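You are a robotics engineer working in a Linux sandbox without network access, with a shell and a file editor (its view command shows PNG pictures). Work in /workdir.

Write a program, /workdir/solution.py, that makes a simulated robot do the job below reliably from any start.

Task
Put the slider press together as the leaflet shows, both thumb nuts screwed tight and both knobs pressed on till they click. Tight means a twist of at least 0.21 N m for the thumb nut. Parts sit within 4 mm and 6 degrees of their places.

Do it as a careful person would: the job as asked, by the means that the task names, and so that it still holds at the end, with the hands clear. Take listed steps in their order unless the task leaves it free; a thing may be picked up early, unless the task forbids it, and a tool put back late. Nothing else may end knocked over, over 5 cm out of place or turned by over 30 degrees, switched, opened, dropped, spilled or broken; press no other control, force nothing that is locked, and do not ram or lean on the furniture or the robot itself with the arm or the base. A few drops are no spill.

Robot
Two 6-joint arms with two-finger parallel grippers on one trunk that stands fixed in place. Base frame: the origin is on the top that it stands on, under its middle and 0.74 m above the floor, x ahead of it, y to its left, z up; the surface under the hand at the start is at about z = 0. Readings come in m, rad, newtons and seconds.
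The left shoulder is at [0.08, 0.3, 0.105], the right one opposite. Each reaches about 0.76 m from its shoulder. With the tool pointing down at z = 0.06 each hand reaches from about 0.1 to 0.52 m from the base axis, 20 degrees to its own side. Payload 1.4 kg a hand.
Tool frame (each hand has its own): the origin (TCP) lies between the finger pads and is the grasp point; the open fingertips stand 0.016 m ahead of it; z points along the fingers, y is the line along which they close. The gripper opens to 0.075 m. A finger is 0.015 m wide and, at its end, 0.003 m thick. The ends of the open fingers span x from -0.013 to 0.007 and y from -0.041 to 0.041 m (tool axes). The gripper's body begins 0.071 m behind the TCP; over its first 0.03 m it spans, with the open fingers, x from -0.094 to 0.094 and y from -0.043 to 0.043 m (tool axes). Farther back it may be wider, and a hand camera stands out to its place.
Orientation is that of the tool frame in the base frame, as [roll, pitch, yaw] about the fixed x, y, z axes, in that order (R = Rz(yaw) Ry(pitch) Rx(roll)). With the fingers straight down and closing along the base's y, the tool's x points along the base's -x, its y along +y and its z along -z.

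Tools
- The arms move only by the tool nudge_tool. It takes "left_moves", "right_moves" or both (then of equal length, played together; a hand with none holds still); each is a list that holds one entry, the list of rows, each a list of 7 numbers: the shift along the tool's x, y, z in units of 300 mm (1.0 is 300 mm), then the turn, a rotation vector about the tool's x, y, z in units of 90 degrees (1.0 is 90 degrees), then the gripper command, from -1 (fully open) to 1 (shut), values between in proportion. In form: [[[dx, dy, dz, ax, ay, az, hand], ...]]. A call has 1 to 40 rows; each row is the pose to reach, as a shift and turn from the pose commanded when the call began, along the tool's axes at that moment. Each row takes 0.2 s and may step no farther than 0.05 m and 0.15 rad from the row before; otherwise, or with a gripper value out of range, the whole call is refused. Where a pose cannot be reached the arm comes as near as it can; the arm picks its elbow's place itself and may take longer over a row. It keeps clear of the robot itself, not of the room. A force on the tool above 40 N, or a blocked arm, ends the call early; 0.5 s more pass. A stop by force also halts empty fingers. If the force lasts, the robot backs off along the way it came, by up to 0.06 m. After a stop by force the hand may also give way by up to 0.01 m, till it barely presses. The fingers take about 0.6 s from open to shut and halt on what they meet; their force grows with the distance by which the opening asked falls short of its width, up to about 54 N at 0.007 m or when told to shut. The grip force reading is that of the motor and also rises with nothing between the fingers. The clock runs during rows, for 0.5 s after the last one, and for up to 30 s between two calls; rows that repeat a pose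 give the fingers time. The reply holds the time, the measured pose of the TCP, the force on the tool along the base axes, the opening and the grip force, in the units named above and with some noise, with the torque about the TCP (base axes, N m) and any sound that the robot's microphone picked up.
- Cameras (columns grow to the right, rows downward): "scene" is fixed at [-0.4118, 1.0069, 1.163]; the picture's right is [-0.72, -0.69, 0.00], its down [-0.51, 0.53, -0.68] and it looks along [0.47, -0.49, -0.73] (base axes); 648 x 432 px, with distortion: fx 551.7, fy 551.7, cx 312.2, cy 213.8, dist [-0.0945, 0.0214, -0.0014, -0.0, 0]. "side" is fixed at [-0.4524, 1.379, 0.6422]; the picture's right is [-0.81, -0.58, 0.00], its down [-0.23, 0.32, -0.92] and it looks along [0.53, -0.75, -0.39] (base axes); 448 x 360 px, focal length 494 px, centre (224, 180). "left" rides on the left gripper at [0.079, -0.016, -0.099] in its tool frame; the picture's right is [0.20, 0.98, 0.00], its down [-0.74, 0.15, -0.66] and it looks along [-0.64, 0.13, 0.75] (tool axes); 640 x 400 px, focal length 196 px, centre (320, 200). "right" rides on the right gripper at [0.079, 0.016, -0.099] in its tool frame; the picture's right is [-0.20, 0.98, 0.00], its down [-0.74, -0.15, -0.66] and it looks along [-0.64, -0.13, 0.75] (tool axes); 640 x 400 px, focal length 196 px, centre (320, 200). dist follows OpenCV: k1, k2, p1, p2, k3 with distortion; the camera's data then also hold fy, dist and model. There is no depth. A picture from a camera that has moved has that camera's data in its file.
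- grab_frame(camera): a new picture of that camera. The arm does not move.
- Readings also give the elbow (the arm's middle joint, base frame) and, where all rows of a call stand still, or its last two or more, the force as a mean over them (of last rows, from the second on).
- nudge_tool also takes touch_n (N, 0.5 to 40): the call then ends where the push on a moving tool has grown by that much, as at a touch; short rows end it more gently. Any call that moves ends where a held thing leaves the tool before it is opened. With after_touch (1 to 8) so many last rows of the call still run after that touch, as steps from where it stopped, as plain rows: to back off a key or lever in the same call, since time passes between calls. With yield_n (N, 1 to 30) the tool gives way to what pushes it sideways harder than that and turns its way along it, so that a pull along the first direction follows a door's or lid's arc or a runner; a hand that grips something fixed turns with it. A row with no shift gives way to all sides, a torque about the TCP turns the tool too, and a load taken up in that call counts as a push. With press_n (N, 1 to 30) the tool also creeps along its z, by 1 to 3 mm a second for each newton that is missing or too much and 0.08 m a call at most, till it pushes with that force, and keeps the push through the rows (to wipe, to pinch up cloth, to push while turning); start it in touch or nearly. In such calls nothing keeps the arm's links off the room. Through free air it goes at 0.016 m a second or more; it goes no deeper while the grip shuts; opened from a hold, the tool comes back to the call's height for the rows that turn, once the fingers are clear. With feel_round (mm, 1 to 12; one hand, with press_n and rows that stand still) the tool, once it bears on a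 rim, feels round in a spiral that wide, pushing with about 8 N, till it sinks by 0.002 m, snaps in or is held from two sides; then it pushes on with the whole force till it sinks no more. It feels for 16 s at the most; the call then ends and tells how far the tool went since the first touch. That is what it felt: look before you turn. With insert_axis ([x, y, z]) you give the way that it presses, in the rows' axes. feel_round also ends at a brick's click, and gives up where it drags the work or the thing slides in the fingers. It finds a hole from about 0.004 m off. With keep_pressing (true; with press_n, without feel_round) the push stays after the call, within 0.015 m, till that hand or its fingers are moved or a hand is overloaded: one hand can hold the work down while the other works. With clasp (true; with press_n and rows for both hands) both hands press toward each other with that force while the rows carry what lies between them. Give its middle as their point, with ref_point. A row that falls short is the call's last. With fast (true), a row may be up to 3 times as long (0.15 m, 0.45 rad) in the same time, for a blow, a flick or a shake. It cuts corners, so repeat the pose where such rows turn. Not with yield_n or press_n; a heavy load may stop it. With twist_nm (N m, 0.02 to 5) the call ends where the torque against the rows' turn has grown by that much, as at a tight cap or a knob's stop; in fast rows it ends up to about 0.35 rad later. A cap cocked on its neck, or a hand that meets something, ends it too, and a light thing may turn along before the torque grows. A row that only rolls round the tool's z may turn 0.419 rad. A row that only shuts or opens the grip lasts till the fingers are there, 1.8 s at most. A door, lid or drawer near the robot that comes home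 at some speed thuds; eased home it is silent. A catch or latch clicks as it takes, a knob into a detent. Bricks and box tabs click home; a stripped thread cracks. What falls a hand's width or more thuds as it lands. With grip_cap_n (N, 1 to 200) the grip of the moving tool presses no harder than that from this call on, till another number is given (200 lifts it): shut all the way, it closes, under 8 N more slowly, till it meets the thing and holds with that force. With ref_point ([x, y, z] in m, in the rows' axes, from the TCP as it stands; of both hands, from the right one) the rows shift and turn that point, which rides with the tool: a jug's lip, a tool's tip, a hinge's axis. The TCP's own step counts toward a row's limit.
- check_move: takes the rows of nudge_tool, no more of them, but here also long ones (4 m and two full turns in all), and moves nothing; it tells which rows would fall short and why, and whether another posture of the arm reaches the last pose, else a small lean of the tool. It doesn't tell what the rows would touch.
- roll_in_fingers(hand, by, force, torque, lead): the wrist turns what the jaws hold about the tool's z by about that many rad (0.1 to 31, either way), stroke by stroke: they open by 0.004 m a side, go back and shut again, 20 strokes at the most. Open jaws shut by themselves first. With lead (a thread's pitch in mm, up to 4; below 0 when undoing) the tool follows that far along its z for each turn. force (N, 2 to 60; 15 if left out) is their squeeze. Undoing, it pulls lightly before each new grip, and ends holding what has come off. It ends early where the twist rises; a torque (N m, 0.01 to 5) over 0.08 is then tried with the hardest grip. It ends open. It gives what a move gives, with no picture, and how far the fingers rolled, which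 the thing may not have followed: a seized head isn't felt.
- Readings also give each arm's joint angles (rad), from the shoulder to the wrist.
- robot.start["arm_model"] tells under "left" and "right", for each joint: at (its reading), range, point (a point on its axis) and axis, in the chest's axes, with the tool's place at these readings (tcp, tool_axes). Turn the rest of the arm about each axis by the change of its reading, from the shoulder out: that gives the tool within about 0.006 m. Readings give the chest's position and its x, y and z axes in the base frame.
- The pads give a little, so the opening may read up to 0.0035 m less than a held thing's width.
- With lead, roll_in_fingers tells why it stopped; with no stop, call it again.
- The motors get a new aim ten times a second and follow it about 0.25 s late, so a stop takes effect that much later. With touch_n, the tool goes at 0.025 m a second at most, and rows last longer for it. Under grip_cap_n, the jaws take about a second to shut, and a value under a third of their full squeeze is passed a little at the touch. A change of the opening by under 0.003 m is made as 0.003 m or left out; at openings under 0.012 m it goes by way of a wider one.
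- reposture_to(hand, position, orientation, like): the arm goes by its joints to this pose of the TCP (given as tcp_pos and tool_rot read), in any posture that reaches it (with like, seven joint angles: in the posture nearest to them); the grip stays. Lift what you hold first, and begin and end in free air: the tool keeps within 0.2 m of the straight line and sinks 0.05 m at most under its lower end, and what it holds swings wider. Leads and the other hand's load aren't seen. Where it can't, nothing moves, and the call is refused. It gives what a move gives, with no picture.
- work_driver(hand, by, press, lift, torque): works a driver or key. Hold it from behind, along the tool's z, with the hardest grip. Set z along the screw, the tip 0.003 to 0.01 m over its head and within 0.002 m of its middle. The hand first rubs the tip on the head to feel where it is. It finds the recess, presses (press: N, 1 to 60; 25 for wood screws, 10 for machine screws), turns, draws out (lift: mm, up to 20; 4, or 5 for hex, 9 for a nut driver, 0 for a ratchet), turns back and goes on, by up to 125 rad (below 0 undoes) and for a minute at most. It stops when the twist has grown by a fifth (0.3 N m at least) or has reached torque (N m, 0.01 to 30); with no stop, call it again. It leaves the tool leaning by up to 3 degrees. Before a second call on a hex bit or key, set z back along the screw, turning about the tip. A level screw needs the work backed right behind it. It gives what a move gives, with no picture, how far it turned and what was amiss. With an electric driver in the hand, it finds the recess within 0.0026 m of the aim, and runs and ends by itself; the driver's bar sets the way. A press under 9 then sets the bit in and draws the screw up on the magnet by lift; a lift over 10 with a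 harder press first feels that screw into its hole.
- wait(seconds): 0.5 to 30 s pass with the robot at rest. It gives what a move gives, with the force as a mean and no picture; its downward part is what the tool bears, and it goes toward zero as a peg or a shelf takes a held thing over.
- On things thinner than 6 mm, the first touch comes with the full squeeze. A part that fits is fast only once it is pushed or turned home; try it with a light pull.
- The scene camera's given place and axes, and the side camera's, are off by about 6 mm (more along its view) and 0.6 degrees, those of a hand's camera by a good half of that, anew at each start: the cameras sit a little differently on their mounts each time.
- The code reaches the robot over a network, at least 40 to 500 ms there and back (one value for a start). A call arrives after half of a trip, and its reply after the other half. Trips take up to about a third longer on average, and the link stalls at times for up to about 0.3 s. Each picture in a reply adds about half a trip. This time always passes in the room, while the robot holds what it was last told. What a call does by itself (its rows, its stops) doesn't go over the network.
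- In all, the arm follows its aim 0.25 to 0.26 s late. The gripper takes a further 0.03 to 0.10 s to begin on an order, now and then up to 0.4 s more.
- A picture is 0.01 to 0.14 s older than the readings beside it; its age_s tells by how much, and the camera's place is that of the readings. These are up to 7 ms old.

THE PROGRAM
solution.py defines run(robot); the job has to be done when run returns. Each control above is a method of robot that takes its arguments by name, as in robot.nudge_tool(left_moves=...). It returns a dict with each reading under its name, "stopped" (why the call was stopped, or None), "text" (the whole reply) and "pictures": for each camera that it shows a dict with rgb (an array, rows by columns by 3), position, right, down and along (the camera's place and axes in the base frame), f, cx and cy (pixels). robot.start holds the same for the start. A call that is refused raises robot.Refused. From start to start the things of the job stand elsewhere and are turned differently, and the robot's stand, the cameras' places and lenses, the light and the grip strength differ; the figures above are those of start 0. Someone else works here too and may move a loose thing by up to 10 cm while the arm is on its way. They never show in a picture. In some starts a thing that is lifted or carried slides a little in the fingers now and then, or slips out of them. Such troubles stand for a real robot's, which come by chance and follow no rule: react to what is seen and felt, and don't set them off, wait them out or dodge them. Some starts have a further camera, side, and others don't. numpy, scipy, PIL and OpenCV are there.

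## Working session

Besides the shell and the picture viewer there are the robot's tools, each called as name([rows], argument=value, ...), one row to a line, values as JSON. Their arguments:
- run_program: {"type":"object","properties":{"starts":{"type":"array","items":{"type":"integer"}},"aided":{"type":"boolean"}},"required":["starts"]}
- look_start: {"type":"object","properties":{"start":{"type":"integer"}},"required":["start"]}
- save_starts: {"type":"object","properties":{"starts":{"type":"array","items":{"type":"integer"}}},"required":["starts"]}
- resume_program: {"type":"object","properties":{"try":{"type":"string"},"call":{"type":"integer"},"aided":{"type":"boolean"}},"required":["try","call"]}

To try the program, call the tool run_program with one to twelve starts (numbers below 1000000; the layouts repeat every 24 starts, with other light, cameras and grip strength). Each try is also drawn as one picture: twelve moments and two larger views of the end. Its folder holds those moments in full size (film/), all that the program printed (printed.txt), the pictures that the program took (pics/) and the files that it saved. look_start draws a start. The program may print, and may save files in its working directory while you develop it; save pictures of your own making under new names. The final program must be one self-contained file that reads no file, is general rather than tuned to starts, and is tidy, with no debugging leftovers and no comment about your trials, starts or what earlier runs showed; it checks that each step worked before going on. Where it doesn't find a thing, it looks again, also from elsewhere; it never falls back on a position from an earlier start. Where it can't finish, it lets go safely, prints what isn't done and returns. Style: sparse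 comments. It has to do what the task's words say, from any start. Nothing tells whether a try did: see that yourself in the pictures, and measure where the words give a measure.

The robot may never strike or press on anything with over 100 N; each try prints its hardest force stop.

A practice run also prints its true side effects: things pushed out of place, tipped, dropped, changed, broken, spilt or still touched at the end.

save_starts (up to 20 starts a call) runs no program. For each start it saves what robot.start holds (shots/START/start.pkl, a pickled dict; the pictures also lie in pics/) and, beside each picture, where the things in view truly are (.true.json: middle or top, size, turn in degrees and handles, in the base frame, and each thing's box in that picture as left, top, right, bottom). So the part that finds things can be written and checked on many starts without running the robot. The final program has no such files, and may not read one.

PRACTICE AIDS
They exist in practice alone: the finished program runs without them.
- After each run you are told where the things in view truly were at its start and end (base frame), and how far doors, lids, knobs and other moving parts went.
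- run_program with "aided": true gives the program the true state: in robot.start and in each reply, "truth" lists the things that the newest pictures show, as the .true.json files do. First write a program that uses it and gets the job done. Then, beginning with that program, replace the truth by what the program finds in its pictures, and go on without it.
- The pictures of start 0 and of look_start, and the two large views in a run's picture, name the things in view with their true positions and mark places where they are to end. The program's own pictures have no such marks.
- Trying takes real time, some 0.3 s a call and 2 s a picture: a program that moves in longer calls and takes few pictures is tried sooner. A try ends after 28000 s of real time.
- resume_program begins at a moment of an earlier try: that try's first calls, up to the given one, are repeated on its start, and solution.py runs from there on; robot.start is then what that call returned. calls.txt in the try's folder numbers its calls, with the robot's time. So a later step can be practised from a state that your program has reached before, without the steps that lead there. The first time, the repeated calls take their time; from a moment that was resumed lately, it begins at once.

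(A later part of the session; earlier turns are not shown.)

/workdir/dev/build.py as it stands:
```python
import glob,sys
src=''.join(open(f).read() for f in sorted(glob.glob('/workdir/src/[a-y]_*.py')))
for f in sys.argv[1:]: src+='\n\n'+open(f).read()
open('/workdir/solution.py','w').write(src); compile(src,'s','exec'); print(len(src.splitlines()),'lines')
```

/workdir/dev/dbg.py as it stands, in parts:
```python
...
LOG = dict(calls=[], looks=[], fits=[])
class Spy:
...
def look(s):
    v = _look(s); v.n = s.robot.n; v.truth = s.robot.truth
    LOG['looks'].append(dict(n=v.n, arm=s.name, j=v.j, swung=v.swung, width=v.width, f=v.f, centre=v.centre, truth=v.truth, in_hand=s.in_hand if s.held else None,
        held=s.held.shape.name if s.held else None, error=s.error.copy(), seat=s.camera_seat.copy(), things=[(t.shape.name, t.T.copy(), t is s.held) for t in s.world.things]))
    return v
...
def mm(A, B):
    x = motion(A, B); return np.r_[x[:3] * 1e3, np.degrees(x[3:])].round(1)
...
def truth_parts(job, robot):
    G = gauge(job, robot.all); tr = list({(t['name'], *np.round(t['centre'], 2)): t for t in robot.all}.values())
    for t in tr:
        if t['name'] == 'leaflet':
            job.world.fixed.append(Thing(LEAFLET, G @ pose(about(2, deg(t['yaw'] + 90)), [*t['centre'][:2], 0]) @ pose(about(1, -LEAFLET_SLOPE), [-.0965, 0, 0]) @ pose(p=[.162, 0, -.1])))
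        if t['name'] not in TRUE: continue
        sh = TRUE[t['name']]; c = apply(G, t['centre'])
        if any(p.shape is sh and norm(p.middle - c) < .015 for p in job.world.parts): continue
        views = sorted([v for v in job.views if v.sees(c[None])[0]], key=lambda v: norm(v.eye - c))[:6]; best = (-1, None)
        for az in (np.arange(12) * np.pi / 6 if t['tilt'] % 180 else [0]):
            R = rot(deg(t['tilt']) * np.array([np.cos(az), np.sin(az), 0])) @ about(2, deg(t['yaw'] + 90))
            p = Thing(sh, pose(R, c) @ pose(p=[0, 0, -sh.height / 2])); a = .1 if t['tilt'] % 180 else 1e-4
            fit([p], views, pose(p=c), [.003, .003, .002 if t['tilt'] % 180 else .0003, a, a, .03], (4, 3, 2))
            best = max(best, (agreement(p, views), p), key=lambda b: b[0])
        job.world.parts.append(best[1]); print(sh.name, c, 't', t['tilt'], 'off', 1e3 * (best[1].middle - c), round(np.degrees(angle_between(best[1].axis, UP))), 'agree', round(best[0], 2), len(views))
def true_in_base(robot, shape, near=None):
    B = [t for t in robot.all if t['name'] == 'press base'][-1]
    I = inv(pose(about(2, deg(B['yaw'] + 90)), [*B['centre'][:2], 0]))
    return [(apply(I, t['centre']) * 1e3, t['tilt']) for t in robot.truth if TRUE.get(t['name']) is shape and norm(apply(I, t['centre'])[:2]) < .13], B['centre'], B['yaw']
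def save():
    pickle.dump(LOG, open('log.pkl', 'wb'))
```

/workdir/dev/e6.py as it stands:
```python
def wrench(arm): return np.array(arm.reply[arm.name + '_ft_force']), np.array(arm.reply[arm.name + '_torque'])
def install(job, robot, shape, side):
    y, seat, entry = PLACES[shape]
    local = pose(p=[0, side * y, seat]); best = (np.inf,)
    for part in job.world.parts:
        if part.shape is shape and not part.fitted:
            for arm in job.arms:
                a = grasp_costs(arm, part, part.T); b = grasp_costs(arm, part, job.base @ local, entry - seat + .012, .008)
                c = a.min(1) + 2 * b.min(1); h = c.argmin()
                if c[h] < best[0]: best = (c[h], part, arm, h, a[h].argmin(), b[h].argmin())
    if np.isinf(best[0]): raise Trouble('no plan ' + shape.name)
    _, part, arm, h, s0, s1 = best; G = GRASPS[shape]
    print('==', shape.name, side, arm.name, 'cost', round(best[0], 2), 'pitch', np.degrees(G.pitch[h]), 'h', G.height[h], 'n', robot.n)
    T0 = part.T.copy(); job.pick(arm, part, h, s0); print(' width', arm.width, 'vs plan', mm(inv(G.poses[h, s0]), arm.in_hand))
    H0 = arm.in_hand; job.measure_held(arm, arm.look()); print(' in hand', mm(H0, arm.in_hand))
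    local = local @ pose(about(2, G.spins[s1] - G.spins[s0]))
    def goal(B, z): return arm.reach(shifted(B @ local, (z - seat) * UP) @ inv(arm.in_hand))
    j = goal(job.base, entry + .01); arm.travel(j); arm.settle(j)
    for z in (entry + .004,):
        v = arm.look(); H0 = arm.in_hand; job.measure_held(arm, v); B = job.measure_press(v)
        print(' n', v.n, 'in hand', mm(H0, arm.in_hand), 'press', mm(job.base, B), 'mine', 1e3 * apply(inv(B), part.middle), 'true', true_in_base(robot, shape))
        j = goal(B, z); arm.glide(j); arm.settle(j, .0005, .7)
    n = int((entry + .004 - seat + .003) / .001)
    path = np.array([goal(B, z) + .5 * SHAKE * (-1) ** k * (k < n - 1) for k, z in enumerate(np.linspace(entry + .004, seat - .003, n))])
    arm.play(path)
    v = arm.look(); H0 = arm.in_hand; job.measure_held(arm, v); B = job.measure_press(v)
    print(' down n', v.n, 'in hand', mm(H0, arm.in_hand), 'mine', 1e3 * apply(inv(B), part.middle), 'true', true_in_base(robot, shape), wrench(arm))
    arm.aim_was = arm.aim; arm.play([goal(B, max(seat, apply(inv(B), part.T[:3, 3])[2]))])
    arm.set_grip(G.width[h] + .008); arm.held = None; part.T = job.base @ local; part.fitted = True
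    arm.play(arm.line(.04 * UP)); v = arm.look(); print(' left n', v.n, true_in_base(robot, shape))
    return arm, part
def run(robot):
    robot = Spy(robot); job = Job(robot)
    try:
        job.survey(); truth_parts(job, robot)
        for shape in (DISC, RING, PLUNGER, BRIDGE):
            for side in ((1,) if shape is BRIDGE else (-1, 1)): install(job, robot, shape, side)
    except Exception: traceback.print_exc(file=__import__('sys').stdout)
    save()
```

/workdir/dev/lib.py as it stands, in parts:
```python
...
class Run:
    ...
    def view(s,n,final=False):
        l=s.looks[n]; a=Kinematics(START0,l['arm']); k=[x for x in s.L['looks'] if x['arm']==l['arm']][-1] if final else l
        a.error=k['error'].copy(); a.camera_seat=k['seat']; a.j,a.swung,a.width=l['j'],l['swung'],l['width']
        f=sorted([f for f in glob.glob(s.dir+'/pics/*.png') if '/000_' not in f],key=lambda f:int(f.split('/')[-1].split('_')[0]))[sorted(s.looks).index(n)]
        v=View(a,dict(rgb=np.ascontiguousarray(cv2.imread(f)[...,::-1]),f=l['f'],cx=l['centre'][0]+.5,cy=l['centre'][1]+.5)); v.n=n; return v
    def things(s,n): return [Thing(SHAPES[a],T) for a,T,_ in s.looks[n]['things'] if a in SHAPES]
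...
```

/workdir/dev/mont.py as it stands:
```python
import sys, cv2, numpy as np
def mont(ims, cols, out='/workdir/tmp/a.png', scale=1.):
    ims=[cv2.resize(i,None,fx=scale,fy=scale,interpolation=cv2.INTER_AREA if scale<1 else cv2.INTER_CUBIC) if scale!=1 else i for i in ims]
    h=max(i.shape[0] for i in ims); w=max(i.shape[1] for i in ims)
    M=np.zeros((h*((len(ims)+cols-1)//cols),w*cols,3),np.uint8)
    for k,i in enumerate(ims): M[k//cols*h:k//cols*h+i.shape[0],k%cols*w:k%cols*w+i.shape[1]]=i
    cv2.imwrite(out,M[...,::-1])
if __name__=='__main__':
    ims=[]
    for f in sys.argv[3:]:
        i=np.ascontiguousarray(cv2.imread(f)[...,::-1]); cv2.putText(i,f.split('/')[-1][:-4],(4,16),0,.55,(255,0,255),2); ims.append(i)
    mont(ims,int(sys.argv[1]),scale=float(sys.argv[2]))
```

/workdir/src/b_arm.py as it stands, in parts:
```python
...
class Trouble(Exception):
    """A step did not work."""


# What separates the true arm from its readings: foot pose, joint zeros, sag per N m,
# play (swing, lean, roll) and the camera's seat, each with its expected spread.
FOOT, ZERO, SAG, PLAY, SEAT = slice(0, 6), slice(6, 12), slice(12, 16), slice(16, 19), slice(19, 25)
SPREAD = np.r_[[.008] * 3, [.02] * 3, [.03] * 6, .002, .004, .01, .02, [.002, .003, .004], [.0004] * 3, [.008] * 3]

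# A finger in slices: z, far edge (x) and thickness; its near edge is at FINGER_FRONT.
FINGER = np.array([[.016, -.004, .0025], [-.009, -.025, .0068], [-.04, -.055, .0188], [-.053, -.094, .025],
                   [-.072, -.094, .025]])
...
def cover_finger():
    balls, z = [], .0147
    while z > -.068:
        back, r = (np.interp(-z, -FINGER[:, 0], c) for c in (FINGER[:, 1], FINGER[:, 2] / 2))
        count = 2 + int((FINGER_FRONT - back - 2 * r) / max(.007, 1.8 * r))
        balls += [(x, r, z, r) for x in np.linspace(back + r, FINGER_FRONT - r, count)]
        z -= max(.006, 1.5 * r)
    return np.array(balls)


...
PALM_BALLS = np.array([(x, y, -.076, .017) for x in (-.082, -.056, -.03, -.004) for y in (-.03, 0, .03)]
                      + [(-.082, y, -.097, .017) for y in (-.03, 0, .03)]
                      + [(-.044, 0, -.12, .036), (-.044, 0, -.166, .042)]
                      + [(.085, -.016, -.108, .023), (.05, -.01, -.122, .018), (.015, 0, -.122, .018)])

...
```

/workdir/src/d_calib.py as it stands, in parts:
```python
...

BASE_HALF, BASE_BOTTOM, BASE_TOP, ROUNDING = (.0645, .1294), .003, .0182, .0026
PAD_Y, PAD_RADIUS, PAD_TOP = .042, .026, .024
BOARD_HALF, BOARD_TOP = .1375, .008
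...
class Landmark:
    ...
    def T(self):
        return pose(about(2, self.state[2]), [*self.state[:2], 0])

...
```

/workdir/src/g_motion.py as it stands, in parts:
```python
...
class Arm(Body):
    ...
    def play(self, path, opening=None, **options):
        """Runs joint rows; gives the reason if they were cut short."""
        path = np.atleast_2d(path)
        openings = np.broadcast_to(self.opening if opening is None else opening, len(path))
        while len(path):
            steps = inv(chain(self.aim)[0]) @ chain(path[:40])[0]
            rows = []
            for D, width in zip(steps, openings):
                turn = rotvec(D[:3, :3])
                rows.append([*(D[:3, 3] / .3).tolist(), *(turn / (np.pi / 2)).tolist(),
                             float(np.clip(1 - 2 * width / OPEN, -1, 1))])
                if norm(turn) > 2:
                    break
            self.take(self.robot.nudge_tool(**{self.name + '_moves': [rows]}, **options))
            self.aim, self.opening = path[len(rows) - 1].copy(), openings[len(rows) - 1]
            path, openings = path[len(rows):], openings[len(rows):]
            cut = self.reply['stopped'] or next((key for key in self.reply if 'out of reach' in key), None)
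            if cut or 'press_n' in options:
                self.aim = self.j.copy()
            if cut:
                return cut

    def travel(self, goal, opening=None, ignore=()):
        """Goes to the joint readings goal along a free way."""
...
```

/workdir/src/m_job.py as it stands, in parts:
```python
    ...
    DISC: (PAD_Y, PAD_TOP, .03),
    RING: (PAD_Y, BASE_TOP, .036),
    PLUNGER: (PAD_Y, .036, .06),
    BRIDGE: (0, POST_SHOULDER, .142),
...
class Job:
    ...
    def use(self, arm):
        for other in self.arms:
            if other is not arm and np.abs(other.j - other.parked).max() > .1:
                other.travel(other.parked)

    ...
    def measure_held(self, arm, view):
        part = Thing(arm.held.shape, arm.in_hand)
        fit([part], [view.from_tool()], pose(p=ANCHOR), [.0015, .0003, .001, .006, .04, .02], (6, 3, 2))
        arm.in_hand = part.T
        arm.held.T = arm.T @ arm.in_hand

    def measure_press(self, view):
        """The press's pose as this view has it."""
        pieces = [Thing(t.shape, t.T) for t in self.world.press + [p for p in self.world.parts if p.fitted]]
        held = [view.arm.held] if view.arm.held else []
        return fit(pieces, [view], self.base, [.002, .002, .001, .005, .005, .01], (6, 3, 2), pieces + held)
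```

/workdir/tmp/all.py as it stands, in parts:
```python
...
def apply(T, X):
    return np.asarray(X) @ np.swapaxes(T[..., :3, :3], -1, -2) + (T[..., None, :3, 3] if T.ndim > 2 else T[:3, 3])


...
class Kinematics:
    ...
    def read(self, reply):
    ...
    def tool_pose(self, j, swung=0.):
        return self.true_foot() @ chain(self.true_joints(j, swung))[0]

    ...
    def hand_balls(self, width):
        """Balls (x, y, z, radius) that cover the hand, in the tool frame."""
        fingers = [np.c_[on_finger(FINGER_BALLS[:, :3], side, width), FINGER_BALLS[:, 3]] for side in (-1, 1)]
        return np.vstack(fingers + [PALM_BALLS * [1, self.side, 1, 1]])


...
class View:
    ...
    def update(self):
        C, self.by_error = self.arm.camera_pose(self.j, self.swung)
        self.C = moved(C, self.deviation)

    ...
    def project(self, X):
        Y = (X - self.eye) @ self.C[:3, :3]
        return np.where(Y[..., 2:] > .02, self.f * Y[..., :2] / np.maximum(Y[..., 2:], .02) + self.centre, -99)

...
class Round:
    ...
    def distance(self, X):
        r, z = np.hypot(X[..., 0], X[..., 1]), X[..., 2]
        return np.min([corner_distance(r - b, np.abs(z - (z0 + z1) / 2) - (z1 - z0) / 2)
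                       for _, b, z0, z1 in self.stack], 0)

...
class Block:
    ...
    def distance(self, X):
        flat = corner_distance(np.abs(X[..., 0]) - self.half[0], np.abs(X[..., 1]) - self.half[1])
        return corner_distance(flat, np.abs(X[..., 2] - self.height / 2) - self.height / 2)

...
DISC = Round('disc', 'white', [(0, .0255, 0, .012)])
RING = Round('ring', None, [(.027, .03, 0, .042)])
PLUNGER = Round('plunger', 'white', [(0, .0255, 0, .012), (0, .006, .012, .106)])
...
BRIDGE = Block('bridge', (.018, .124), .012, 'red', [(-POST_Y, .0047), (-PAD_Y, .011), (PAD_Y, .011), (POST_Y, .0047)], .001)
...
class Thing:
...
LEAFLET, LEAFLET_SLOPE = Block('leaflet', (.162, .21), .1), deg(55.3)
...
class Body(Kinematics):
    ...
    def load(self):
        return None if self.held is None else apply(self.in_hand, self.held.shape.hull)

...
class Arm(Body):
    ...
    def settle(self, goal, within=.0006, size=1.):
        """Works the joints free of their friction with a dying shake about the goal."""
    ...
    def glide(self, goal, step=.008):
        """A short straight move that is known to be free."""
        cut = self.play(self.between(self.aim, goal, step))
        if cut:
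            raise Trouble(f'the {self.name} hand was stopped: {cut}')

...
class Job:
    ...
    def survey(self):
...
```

View /workdir/tmp/a.png

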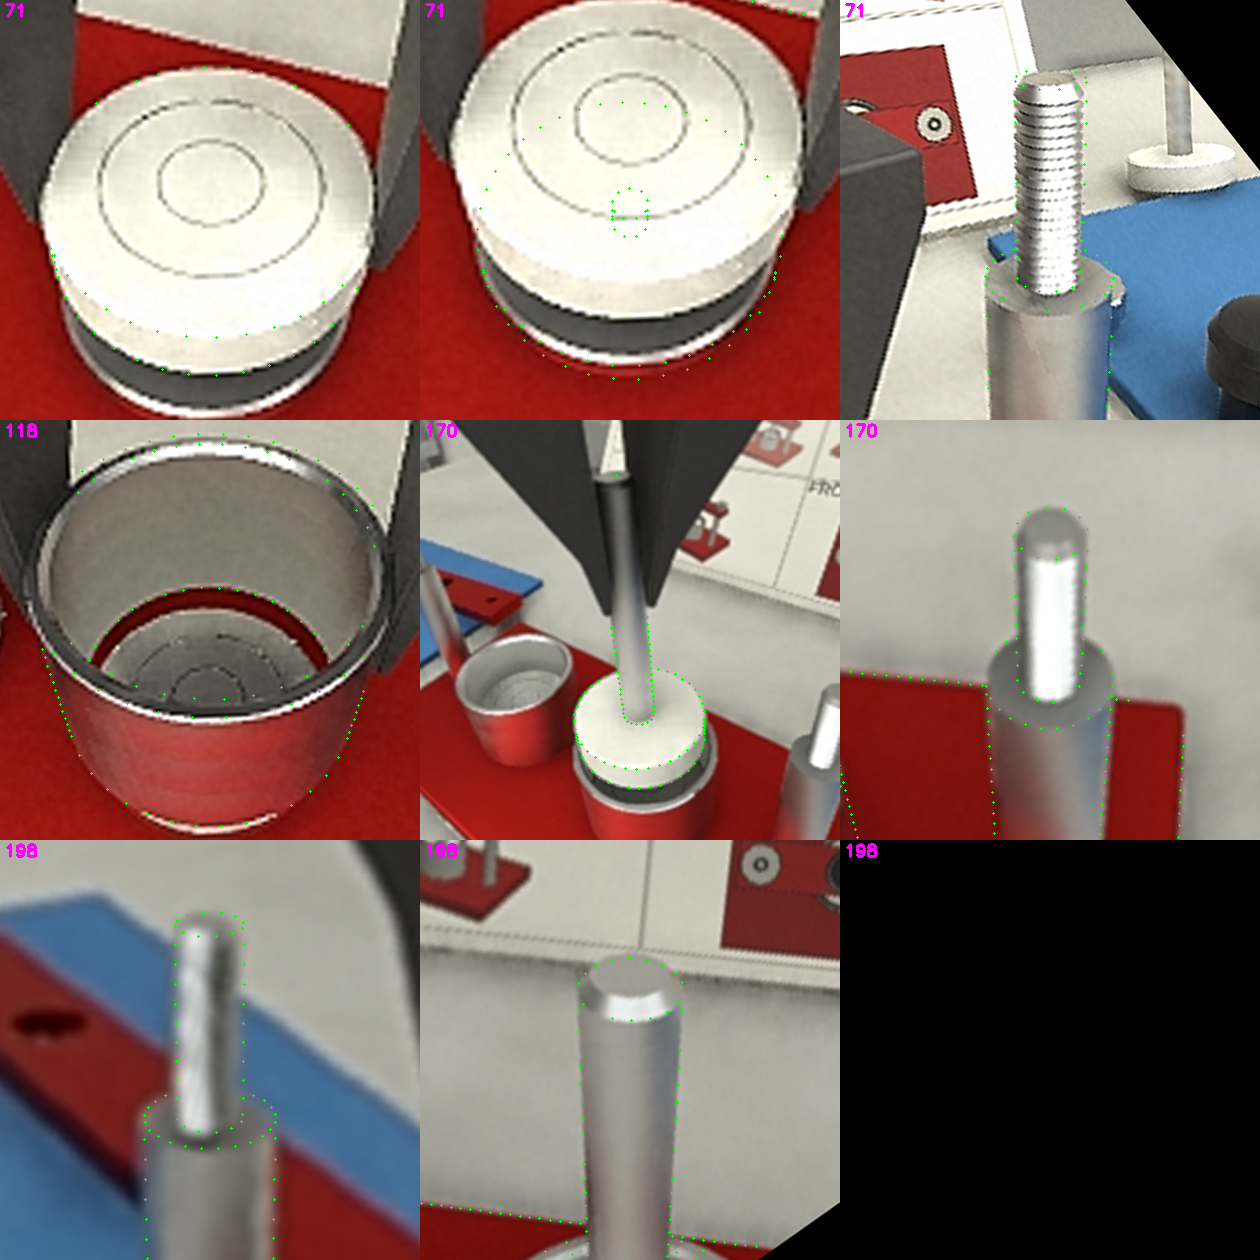

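```bash
cd /workdir; head -5 runs/011_start1/calls.txt | cut -c1-200; tail -3 runs/011_start1/calls.txt | cut -c1-200; python3 - <<'E'
import re
p='/workdir/src/d_calib.py'; s=open(p).read()
s=s.replace("(.0645, .1294), .003, .0182, .0026","(.0648, .1297), .003, .019, .003").replace("PAD_Y, PAD_RADIUS, PAD_TOP = .042, .026, .024","PAD_Y, PAD_RADIUS, PAD_TOP = .042, .0258, .025")
open(p,'w').write(s)
p='/workdir/src/m_job.py'; s=open(p).read()
s=s.replace("RING: (PAD_Y, BASE_TOP, .036)","RING: (PAD_Y, BASE_TOP, .037)").replace("(PAD_Y, .036, .06)","(PAD_Y, .037, .061)").replace(".142",".143")
open(p,'w').write(s)
p='/workdir/dev/dbg.py'; s=open(p).read()
s+='''SH = {v.name: v for v in list(globals().values()) if isinstance(v, (Round, Block))}
def mark(job, robot, tag):
    W = job.world; pack = lambda ts: [(t.shape.name, t.T.copy(), t.fitted) for t in ts]
    LOG.setdefault('states', {})[robot.n] = dict(base=job.base.copy(), fixed=pack(W.fixed), press=pack(W.press), parts=pack(W.parts), truth=robot.all[-60:],
        arms=[dict(error=a.error.copy(), camera_seat=a.camera_seat.copy(), aim=a.aim.copy(), swung=a.swung, opening=a.opening, in_hand=a.in_hand) for a in job.arms],
        held=[W.parts.index(a.held) if a.held else None for a in job.arms])
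    print('# state', robot.n, tag)
def restore(job, robot, run, n):
    import glob
    st = pickle.load(open(glob.glob(f'/workdir/runs/{run}*/log.pkl')[0], 'rb'))['states'][n]; W = job.world
    def unpack(l):
        out = [Thing(SH[a], T) for a, T, _ in l]
        for t, x in zip(out, l): t.fitted = x[2]
        return out
    job.base, W.fixed, W.press, W.parts = st['base'], unpack(st['fixed']), unpack(st['press']), unpack(st['parts']); robot.all = st['truth'] + robot.all; robot.n = n
    for a, d, h in zip(job.arms, st['arms'], st['held']): a.__dict__.update(d); a.held = None if h is None else W.parts[h]
def resumed(robot):
    if 'arm_model' not in robot.start or 'left' not in robot.start.get('pictures', {}) or 'right' not in robot.start['pictures']:
        s0 = pickle.load(open('/workdir/shots/0/start.pkl', 'rb')); robot.start = {**s0, **robot.start, 'pictures': s0['pictures']}
    return robot
'''
open(p,'w').write(s)
p='/workdir/dev/e6.py'; s=open(p).read()
s=s.replace("install(job, robot, shape, side)\n    except","install(job, robot, shape, side); job.use(None) if shape is BRIDGE else 0; mark(job, robot, shape.name)\n    except")
s=s.replace("    n = int((entry + .004 - seat + .003) / .001)\n","""    if shape is BRIDGE:
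        j = goal(B, .133); arm.glide(j, .003); arm.settle(j, .0005, .7); entry = .129
        v = arm.look(); H0 = arm.in_hand; job.measure_held(arm, v); B = job.measure_press(v)
        print(' n', v.n, 'in hand', mm(H0, arm.in_hand), 'press', mm(job.base, B), 'mine', mm(B @ local, part.T), 'true', true_in_base(robot, shape))
        j = goal(B, .133); arm.settle(j, .0005, .7)
    n = int((entry + .004 - seat + .003) / .001)
""")
s=s.replace("def run(robot):\n","def run(robot):\n    import os; print(os.path.exists('/workdir/shots/0/start.pkl'), os.getcwd())\n")
open(p,'w').write(s)
E
python3 dev/build.py dev/dbg.py dev/e6.py
```

```text
1 0.8 s nudge_tool
2 4.3 s nudge_tool
3 8.0 s nudge_tool
4 11.0 s nudge_tool
5 11.1 s grab_frame
207 399.4 s nudge_tool
208 401.1 s nudge_tool
209 401.2 s grab_frame
1251 lines
```

run_program(starts=[1], aided=true)

```text
start 1: the program ran to its end; ended at 281 s after 151 calls; force stops 0; side effects: none; picture: runs/012_start1/film.png
truly, at the start (base frame, m): press bridge middle [0.366, 0.378, 0.014], turned -84.0 degrees; forming disc middle [0.452, 0.172, 0.006], turned -125.0 degrees; forming ring middle [0.176, 0.289, 0.029], turned 123.0 degrees; plunger middle [0.256, -0.227, 0.061], turned -78.0 degrees; guide bush middle [0.156, 0.485, 0.019], turned -61.0 degrees; forming disc middle [0.161, 0.413, 0.014], turned -78.0 degrees; forming ring middle [0.451, 0.387, 0.026], turned 12.0 degrees; plunger middle [0.517, -0.185, 0.057], turned -42.0 degrees; guide bush middle [0.342, 0.624, 0.011], turned -125.0 degrees; thumb nut middle [0.049, -0.136, 0.008], turned -83.0 degrees; press knob middle [0.355, -0.098, 0.025], turned 99.0 degrees; thumb nut middle [0.419, -0.077, 0.016], turned 116.0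 degrees; press knob middle [0.255, -0.084, 0.025], turned -19.0 degrees; blue board middle [0.351, -0.207, 0.004], turned -91.0 degrees; blue board middle [0.291, 0.404, 0.004], turned -88.0 degrees; press base middle [0.308, 0.1, 0.065], turned -90.0 degrees
truly, at the end (base frame, m): press bridge middle [0.366, 0.378, 0.014], turned -84.0 degrees; forming disc middle [0.308, 0.058, 0.031], turned -89.0 degrees; forming ring middle [0.308, 0.058, 0.04], turned 101.0 degrees; plunger middle [0.256, -0.227, 0.061], turned -78.0 degrees; guide bush middle [0.156, 0.485, 0.019], turned -61.0 degrees; forming disc middle [0.308, 0.142, 0.031], turned 171.0 degrees; forming ring middle [0.446, 0.323, 0.027], turned 4.0 degrees; plunger middle [0.517, -0.185, 0.057], turned -42.0 degrees; guide bush middle [0.342, 0.624, 0.011], turned -125.0 degrees; thumb nut middle [0.049, -0.136, 0.008], turned -83.0 degrees; press knob middle [0.355, -0.098, 0.025], turned 99.0 degrees; thumb nut middle [0.419, -0.077, 0.016], turned 116.0 degrees; press knob middle [0.255, -0.084, 0.025], turned -19.0 degrees; press base middle [0.308, 0.1, 0.065], turned -90.0 degrees; blue board middle [0.291, 0.404, 0.004], turned -88.0 degrees; leaflet middle [0.614, 0.085, 0.133], turned -92.0 degrees
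5], -90.0)
# state 84 disc
== disc 1 left cost 0.01 pitch 0.0 h 0.0085 n 84
 width 0.0498 vs plan [-0.2  0.  -0.  -0.1  0.1  0. ]
 in hand [-0.5  0.1  0.3 -0.  -0.2 -0. ]
 n 101 in hand [ 0.1  0.  -0.  -0.  -0.2 -0. ] press [-0.7  1.5  0.  -0.1 -0.2 -0.1] mine [ 1.1  40.53 46.38] true ([(array([  1., -42.,  31.]), 0), (array([ 1., 41., 47.]), 0)], [0.308, 0.1, 0.065], -90.0)
 down n 108 in hand [ 0.5 -0.1 -0.4 -0.   0.3  0. ] mine [-0.68 41.56 31.21] true ([(array([  1., -42.,  31.]), 0), (array([ 0., 42., 31.]), 0)], [0.308, 0.1, 0.065], -90.0) (array([ 3.4, -1.9,  0.3]), array([-0.03,  0.  , -0.08]))
 left n 112 ([(array([  1., -42.,  31.]), 0), (array([ 0., 42., 31.]), 0)], [0.308, 0.1, 0.065], -90.0)
# state 112 disc
== ring -1 left cost 0.09 pitch 0.0 h 0.026 n 112
 width 0.0589 vs plan [ 0.2  0.1  0.7 -0.1  0.3 -0. ]
 in hand [ 0.1  0.2  0.5  0.1  0.6 -0. ]
 n 127 in hand [-0.1  0.  -0.1 -0.  -0.5  0. ] press [-0.4  0.2  0.3  0.2 -0.3  0.2] mine [  0.24 -41.12  67.86] true ([(array([  0., -42.,  68.]), 1)], [0.308, 0.1, 0.065], -90.0)
 down n 134 in hand [-0.2  0.   0.1 -0.  -0.7  0. ] mine [  0.01 -41.39  40.35] true ([(array([  0., -43.,  40.]), 1)], [0.308, 0.1, 0.065], -90.0) (array([ 1.3, -1.3, -0.4]), array([ 0.08,  0.06, -0.04]))
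 left n 138 ([(array([  0., -42.,  40.]), 0)], [0.308, 0.1, 0.065], -90.0)
# state 138 ring
== ring 1 left cost 0.22 pitch 14.999999999999998 h 0.026 n 138
 width 0.0581 vs plan [-0.1  0.1 -0.1 -0.1 -0.1 -0. ]
 in hand [ 0.8  0.4 -1.1 -0.1 -0.1  0.3]
   call 151 nudge_tool stopped in row 6 (left hand): the held thing left the tool; the commanded pose is now the measured one {'stopped in row 6 (left hand)': 'the held thing left the tool; the commanded pose is now the measured one'}
Traceback (most recent call last):
  File "solution.py", line 1249, in run
    for side in ((1,) if shape is BRIDGE else (-1, 1)): install(job, robot, shape, side); job.use(None) if shape is BRIDGE else 0; mark(job, robot, shape.name)
                                                        ~~~~~~~^^^^^^^^^^^^^^^^^^^^^^^^^
  File "solution.py", line 1224, in install
    j = goal(job.base, entry + .01); arm.travel(j); arm.settle(j)
                                     ~~~~~~~~~~^^^
  File "solution.py", line 896, in travel
    raise Trouble(f'the {self.name} arm stopped on its way: {cut}')
<run_path>.Trouble: the left arm stopped on its way: stopped in row 6 (left hand): the held thing left the tool; the commanded pose is now the measured one
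```

```bash
cd /workdir/dev; head -1 ../runs/012_start1/printed.txt; cat > /tmp/x.py <<'E'
import sys; sys.path.insert(0,'/workdir/dev')
from lib import *
for r in('011','012'):
    R=Run(r); last=None
    for l in R.L['looks']:
        for t in l['truth']:
            if t['name']=='leaflet' and (t['centre'],t['yaw'])!=last: last=(t['centre'],t['yaw']); print(r,l['n'],last)
print(R.L['calls'][-1][2]['text'][:900])
E
python3 /tmp/x.py
```

```text
True /workdir/runs/012_start1
011 9 ([0.609, 0.085, 0.133], -91.0)
011 67 ([0.611, 0.085, 0.133], -91.0)
012 9 ([0.609, 0.085, 0.133], -91.0)
012 68 ([0.614, 0.085, 0.133], -92.0)
time: 281.0
left_tcp_pos: [0.4117, 0.2472, 0.0826]
left_tool_rot: [-3.129, 0.18, 2.927]
left_ft_force: [-0.6, 0.8, 0.3]
left_torque: [0.0, -0.03, -0.01]
left_grip_width: 0.0
left_grip_force: 38.2
left_joint angles: [0.147, 0.33, 0.0, 1.59, 1.044, 1.546, -0.068]
left_elbow: [0.1639, 0.2849, 0.355]
right_tcp_pos: [0.1526, -0.6357, 0.2458]
right_tool_rot: [-3.136, 0.689, 1.841]
right_ft_force: [0.3, 0.0, 1.2]
right_torque: [0.03, -0.01, -0.04]
right_grip_width: 0.0749
right_grip_force: 0.0
right_joint angles: [-1.299, -0.098, 0.0, 1.538, 1.012, 1.576, 0.0]
right_elbow: [0.0582, -0.294, 0.3681]
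left joints allow a turn about the tool's z of: [2.094, -2.094]
chest position: [0.0, -0.0, 0.1049]
chest axes: [[1.0, 0.0, 0.0], [0.0, 1.0, 0.0], [0.0, 0.0, 1.0]]
stopped in row 6 (left hand): the held thing left the tool; the commanded pose is now the measured one
```

```bash
cd /workdir/dev; cat > /tmp/x.py <<'E'
import sys; sys.path.insert(0,'/workdir/dev')
from lib import *
R=Run('012')
for l in R.L['looks']:
    if l['n']>50 and l['n']<70: print(l['n'],[t['centre'] for t in l['truth'] if t['name']=='leaflet'])
leaf=[t for t in R.things(68) if t.shape is LEAFLET][0]; print(leaf.T)
v=R.view(68); a=v.arm
for p in R.L['plays']:
    if 55<p[0]<70 and p[1]=='left':
        T=a.tool_pose(p[3]); B=a.hand_balls(.067); d=leaf.distance(apply(T,B[:,:3]))-B[:,3]
        print(p[0],T[:3,3]*1e3,T[:3,0],d.min()*1e3,B[d.argmin()],np.array(p[4]))
ims=[]
for n in (60,68):
    v=R.view(n); im=v.raw.copy()
    X=np.vstack([np.linspace(a,b,30) for a,b in [((-.162,-.21,.1),(-.162,.21,.1)),((-.162,.21,.1),(.162,.21,.1))]])
    for u in v.project(apply(leaf.T,X)): cv2.circle(im,tuple(np.round(u).astype(int).tolist()),1,(0,200,0),-1)
    ims.append(im)
mont(ims,2)
E
python3 /tmp/x.py
```

```text
52 []
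54 []
56 []
60 [[0.609, 0.085, 0.133]]
68 [[0.614, 0.085, 0.133]]
[[ 0.57 -0.   -0.82  0.69]
 [ 0.    1.   -0.    0.1 ]
 [ 0.82  0.    0.57  0.08]
 [ 0.    0.    0.    1.  ]]
58 [451.99 178.35  47.34] [-0.91  0.42 -0.01] 20.741901562735514 [-0.08  0.05 -0.06  0.01] [-4.6  0.9  2.4]
59 [447.95 178.93  46.84] [-0.91  0.42  0.01] 22.016616539573413 [-0.08  0.05 -0.06  0.01] [ 1.1 -0.2 -0.1]
61 [448.18 179.08  47.09] [-0.91  0.42  0.01] 22.06988381536738 [-0.08  0.05 -0.06  0.01] [10.6 -3.9  1.4]
62 [447.88 180.74  24.31] [-0.91  0.42  0.  ] 10.074819906413495 [-0.08  0.05 -0.06  0.01] [11.8 -4.4  2.7]
63 [447.39 179.68  21.36] [-0.91  0.42 -0.  ] 8.9718539122756 [-0.08  0.05 -0.06  0.01] [-1.1  0.6 -0.2]
64 [448.38 179.5   19.37] [-0.91  0.42  0.  ] 6.870733476759909 [-0.08  0.05 -0.06  0.01] [0.3 0.2 1.4]
65 [448.13 179.98  18.39] [-0.91  0.42  0.  ] 6.25173756685236 [-0.08  0.05 -0.06  0.01] [ 0.6 -1.5  1.6]
66 [447.77 178.52  18.47] [-0.91  0.42 -0.  ] 7.092386351562601 [-0.08  0.05 -0.06  0.01] [ 7.3 -2.2  2.7]
67 [448.13 181.13  40.38] [-0.91  0.42  0.01] 18.500967081711877 [-0.08  0.05 -0.06  0.01] [ 9.6 -4.5 -0.1]
69 [309.77  64.21  53.26] [-0.98 -0.19  0.01] 142.93706878054402 [-0.08 -0.05 -0.06  0.01] [ 5.7 -3.9  0.9]
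```

View /workdir/tmp/a.png

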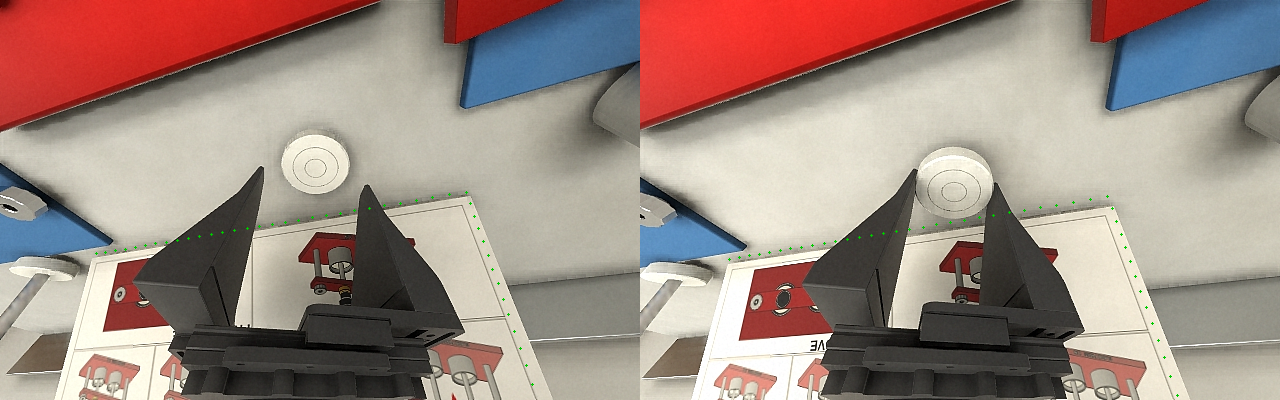

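```bash
cd /workdir; python3 - <<'E'
p='/workdir/src/b_arm.py'; s=open(p).read()
s=s.replace('''    return np.array(balls)
''','''    return np.array(balls + [(x, y, z, .006) for x in (-.092, .005) for y, z in ((.002, -.055), (.023, -.055), (.023, -.07))])
''')
s=s.replace('''                      + [(-.082, y, -.097, .017) for y in (-.03, 0, .03)]
''','''                      + [(-.082, y, -.097, .017) for y in (-.03, 0, .03)]
                      + [(x, y, z, .007) for x, z in ((-.091, -.073), (-.091, -.104), (.005, -.085)) for y in (-.04, .04)]
''')
open(p,'w').write(s)
p='/workdir/dev/dbg.py'; s=open(p).read()
s=s.replace("[-.0965, 0, 0])","[-.107, 0, 0])")
open(p,'w').write(s)
p='/workdir/dev/e6.py'; s=open(p).read()
s=s[:s.index('def run')]
open('/workdir/dev/e6a.py','w').write(s)
E
cat > dev/e7.py <<'E'
def run(robot):
    print(list(robot.start), list(robot.start.get('pictures', {})))
    robot = Spy(resumed(robot)); job = Job(robot)
    try:
        restore(job, robot, '012', 138)
        for shape, side in ((RING, 1), (PLUNGER, -1), (PLUNGER, 1), (BRIDGE, 1)):
            install(job, robot, shape, side); mark(job, robot, shape.name)
    except Exception: traceback.print_exc(file=__import__('sys').stdout)
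    save()
E
python3 dev/build.py dev/dbg.py dev/e6a.py dev/e7.py
```

```text
1254 lines
```

resume_program(try="012_start1", call=138, aided=true)

```text
start 1: the program ran to its end; ended at 274 s after 11 calls; force stops 0; side effects: none; picture: runs/013_start1/film.png
truly, at the start (base frame, m): press bridge middle [0.366, 0.378, 0.014], turned -84.0 degrees; forming disc middle [0.452, 0.172, 0.006], turned -125.0 degrees; forming ring middle [0.176, 0.289, 0.029], turned 123.0 degrees; plunger middle [0.256, -0.227, 0.061], turned -78.0 degrees; guide bush middle [0.156, 0.485, 0.019], turned -61.0 degrees; forming disc middle [0.161, 0.413, 0.014], turned -78.0 degrees; forming ring middle [0.451, 0.387, 0.026], turned 12.0 degrees; plunger middle [0.517, -0.185, 0.057], turned -42.0 degrees; guide bush middle [0.342, 0.624, 0.011], turned -125.0 degrees; thumb nut middle [0.049, -0.136, 0.008], turned -83.0 degrees; press knob middle [0.355, -0.098, 0.025], turned 99.0 degrees; thumb nut middle [0.419, -0.077, 0.016], turned 116.0 degrees; press knob middle [0.255, -0.084, 0.025], turned -19.0 degrees; blue board middle [0.351, -0.207, 0.004], turned -91.0 degrees; blue board middle [0.291, 0.404, 0.004], turned -88.0 degrees; press base middle [0.308, 0.1, 0.065], turned -90.0 degrees
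truly, at the end (base frame, m): press bridge middle [0.366, 0.378, 0.014], turned -84.0 degrees; forming disc middle [0.308, 0.058, 0.031], turned -89.0 degrees; forming ring middle [0.308, 0.058, 0.04], turned 101.0 degrees; plunger middle [0.256, -0.227, 0.061], turned -78.0 degrees; guide bush middle [0.156, 0.485, 0.019], turned -61.0 degrees; forming ring middle [0.461, 0.325, 0.025], turned -8.0 degrees; plunger middle [0.517, -0.185, 0.057], turned -42.0 degrees; guide bush middle [0.342, 0.624, 0.011], turned -125.0 degrees; thumb nut middle [0.049, -0.136, 0.008], turned -83.0 degrees; press knob middle [0.355, -0.098, 0.025], turned 99.0 degrees; thumb nut middle [0.419, -0.077, 0.016], turned 116.0 degrees; press knob middle [0.255, -0.084, 0.025], turned -19.0 degrees; leaflet middle [0.614, 0.085, 0.133], turned -92.0 degrees; press base middle [0.308, 0.1, 0.065], turned -90.0 degrees; blue board middle [0.291, 0.404, 0.004], turned -88.0 degrees
['stopped', 'text', 'time', 'left_tcp_pos', 'left_tool_rot', 'left_ft_force', 'left_torque', 'left_grip_width', 'left_grip_force', 'left_joint angles', 'left_elbow', 'right_tcp_pos', 'right_tool_rot', 'right_ft_force', 'right_torque', 'right_grip_width', 'right_grip_force', 'right_joint angles', 'right_elbow', 'chest position', 'chest axes', 'taken', 'truth', 'pictures', 'arm_model'] ['left']
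== ring 1 left cost 0.22 pitch 14.999999999999998 h 0.026 n 138
 width 0.0581 vs plan [ 0.9  0.1  1.2 -0.2  0.1  0.1]
 in hand [ 0.8  0.2 -1.4 -0.   0.   0.1]
   call 149 nudge_tool stopped in row 6 (left hand): the held thing left the tool; the commanded pose is now the measured one {'stopped in row 6 (left hand)': 'the held thing left the tool; the commanded pose is now the measured one'}
Traceback (most recent call last):
  File "solution.py", line 1252, in run
    install(job, robot, shape, side); mark(job, robot, shape.name)
    ~~~~~~~^^^^^^^^^^^^^^^^^^^^^^^^^
  File "solution.py", line 1225, in install
    j = goal(job.base, entry + .01); arm.travel(j); arm.settle(j)
                                     ~~~~~~~~~~^^^
  File "solution.py", line 897, in travel
    raise Trouble(f'the {self.name} arm stopped on its way: {cut}')
<run_path>.Trouble: the left arm stopped on its way: stopped in row 6 (left hand): the held thing left the tool; the commanded pose is now the measured one
```

```bash
cd /workdir; python3 - <<'E'
p='/workdir/src/g_motion.py'; s=open(p).read()
s=s.replace('''            if cut:
                return cut
''','''            if cut and self.held and 'left the tool' in cut:
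                raise Lost(self.held, 'slipped out of the fingers')
            if cut:
                return cut
''')
open(p,'w').write(s)
p='/workdir/src/b_arm.py'; s=open(p).read()
s=s.replace('''    """A step did not work."""
''','''    """A step did not work."""


class Lost(Trouble):
    """A part is no longer where it was thought to be."""

    def __init__(self, part, why):
        super().__init__(f'a {part.shape.name} {why}')
        self.part = part
''')
open(p,'w').write(s)
E
cat > dev/e7.py <<'E'
def run(robot):
    robot = Spy(robot); job = Job(robot)
    try:
        job.survey(); truth_parts(job, robot)
        for shape in (DISC, RING, PLUNGER, BRIDGE):
            for side in ((1,) if shape is BRIDGE else (-1, 1)):
                install(job, robot, shape, side); mark(job, robot, shape.name)
    except Exception: traceback.print_exc(file=__import__('sys').stdout)
    save()
E
python3 dev/build.py dev/dbg.py dev/e6a.py dev/e7.py
```

```text
1264 lines
```

run_program(starts=[25], aided=true)

```text
start 25: the program ran to its end; ended at 529 s after 238 calls; force stops 0; side effects: none; picture: runs/014_start25/film.png
truly, at the start (base frame, m): press bridge middle [0.366, 0.378, 0.014], turned -84.0 degrees; forming disc middle [0.452, 0.172, 0.006], turned -125.0 degrees; forming ring middle [0.176, 0.289, 0.029], turned 123.0 degrees; plunger middle [0.256, -0.227, 0.061], turned -78.0 degrees; guide bush middle [0.156, 0.485, 0.019], turned -61.0 degrees; forming disc middle [0.161, 0.413, 0.014], turned -78.0 degrees; forming ring middle [0.451, 0.387, 0.026], turned 12.0 degrees; plunger middle [0.517, -0.185, 0.057], turned -42.0 degrees; guide bush middle [0.342, 0.624, 0.011], turned -125.0 degrees; thumb nut middle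 [0.049, -0.136, 0.008], turned -83.0 degrees; press knob middle [0.355, -0.098, 0.025], turned 99.0 degrees; thumb nut middle [0.419, -0.077, 0.016], turned 116.0 degrees; press knob middle [0.255, -0.084, 0.025], turned -19.0 degrees; blue board middle [0.351, -0.207, 0.004], turned -91.0 degrees; blue board middle [0.291, 0.404, 0.004], turned -88.0 degrees; press base middle [0.308, 0.1, 0.065], turned -90.0 degrees
truly, at the end (base frame, m): press bridge middle [0.308, 0.1, 0.109], turned 90.0 degrees; forming disc middle [0.309, 0.142, 0.031], turned -89.0 degrees; forming ring middle [0.308, 0.058, 0.04], turned 101.0 degrees; plunger middle [0.309, 0.058, 0.09], turned -50.0 degrees; guide bush middle [0.156, 0.485, 0.019], turned -61.0 degrees; forming disc middle [0.308, 0.058, 0.031], turned -139.0 degrees; forming ring middle [0.308, 0.142, 0.04], turned -40.0 degrees; plunger middle [0.308, 0.142, 0.09], turned 11.0 degrees; guide bush middle [0.342, 0.624, 0.011], turned -125.0 degrees; thumb nut middle [0.049, -0.136, 0.008], turned -83.0 degrees; press knob middle [0.355, -0.098, 0.025], turned 99.0 degrees; thumb nut middle [0.419, -0.077, 0.016], turned 116.0 degrees; press knob middle [0.255, -0.084, 0.025], turned -19.0 degrees; press base middle [0.308, 0.1, 0.065], turned -90.0 degrees; leaflet middle [0.609, 0.085, 0.133], turned -91.0 degrees; blue board middle [0.291, 0.404, 0.004], turned -88.0 degrees
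-0.7  0.1 -0.1 -0.3] mine [-0.57 41.89 39.33] true ([(array([  0., -42.,  40.]), 0), (array([ 0., 42., 41.]), 1)], [0.308, 0.1, 0.065], -90.0) (array([-0.2, -0.8, -1. ]), array([0.01, 0.02, 0.01]))
 left n 153 ([(array([  0., -42.,  40.]), 0), (array([ 0., 42., 40.]), 0)], [0.308, 0.1, 0.065], -90.0)
# state 153 ring
== plunger -1 right cost 0.69 pitch 22.5 h 0.07 n 153
 width 0.011 vs plan [ 0.2 -0.2 -0.2  0.1 -0.1 -0.1]
 in hand [-0.1 -0.2 -0.7  0.1 -0.2 -0.2]
 n 169 in hand [ 0.1  0.2 -0.3 -0.   0.1  0.2] press [ 1.2 -0.6  1.1  0.6 -0.3  0.1] mine [ -0.6  -40.49 121.56] true ([(array([  0., -41., 118.]), 1)], [0.308, 0.1, 0.065], -90.0)
 down n 176 in hand [ 0.2 -0.2 -0.5  0.   1.5 -0.2] mine [  0.07 -42.09  93.98] true ([(array([  1., -43.,  90.]), 1)], [0.308, 0.1, 0.065], -90.0) (array([2.8, 2.6, 3.3]), array([-0.18,  0.11,  0.02]))
 left n 180 ([(array([  1., -42.,  90.]), 0)], [0.308, 0.1, 0.065], -90.0)
# state 180 plunger
== plunger 1 right cost 1.32 pitch 29.999999999999996 h 0.07 n 180
 width 0.011 vs plan [ 0.3 -0.2 -0.5  0.1  0.  -0. ]
 in hand [-0.6 -0.1  0.1  0.  -0.2 -0.1]
 n 196 in hand [ 0.1  0.  -0.1 -0.   0.   0.1] press [ 1.2  0.2  0.9  0.5 -0.2  0.2] mine [ -0.07  43.05 120.72] true ([(array([  1., -42.,  90.]), 0), (array([  1.,  44., 119.]), 1)], [0.308, 0.1, 0.065], -90.0)
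 down n 200 in hand [-0.5 -0.5  1.1  0.1 -0.1 -0.6] mine [ 0.51 42.74 91.86] true ([(array([  1., -42.,  90.]), 0), (array([ 1., 43., 90.]), 0)], [0.308, 0.1, 0.065], -90.0) (array([-0.2, -1.9, -0.6]), array([0.06, 0.04, 0.06]))
 left n 204 ([(array([  1., -42.,  90.]), 0), (array([ 0., 42., 90.]), 0)], [0.308, 0.1, 0.065], -90.0)
# state 204 plunger
== bridge 1 left cost 0.68 pitch 14.999999999999998 h 0.0085 n 204
 width 0.0357 vs plan [ 0.3 -0.   0.2  0.1  0.   0. ]
 in hand [ 0.5  0.2 -0.3  0.   0.   0.1]
 n 225 in hand [ 0.   0.1  0.3  0.  -0.1  0. ] press [ 0.6  1.6  0.3 -0.1  0.3  0.1] mine [ -1.35  -1.61 158.07] true ([(array([ -1.,  -1., 158.]), 0)], [0.308, 0.1, 0.065], -90.0)
 n 230 in hand [-0. -0. -0.  0.  0.  0.] press [ 0.4  0.9  0.3 -0.   0.2  0.1] mine [ 0.2  0.6 28.7  0.1  0.1 -0. ] true ([(array([  1.,   1., 139.]), 0)], [0.308, 0.1, 0.065], -90.0)
 down n 234 in hand [-0.5  0.1  0.4 -0.  -0.  -0.2] mine [  0.15  -0.69 110.49] true ([(array([  0.,  -1., 111.]), 0)], [0.308, 0.1, 0.065], -90.0) (array([ 0.2, -0.2, -1.3]), array([ 0.02,  0.02, -0.02]))
 left n 238 ([(array([  0.,   0., 109.]), 0)], [0.308, 0.1, 0.065], -90.0)
# state 238 bridge
```

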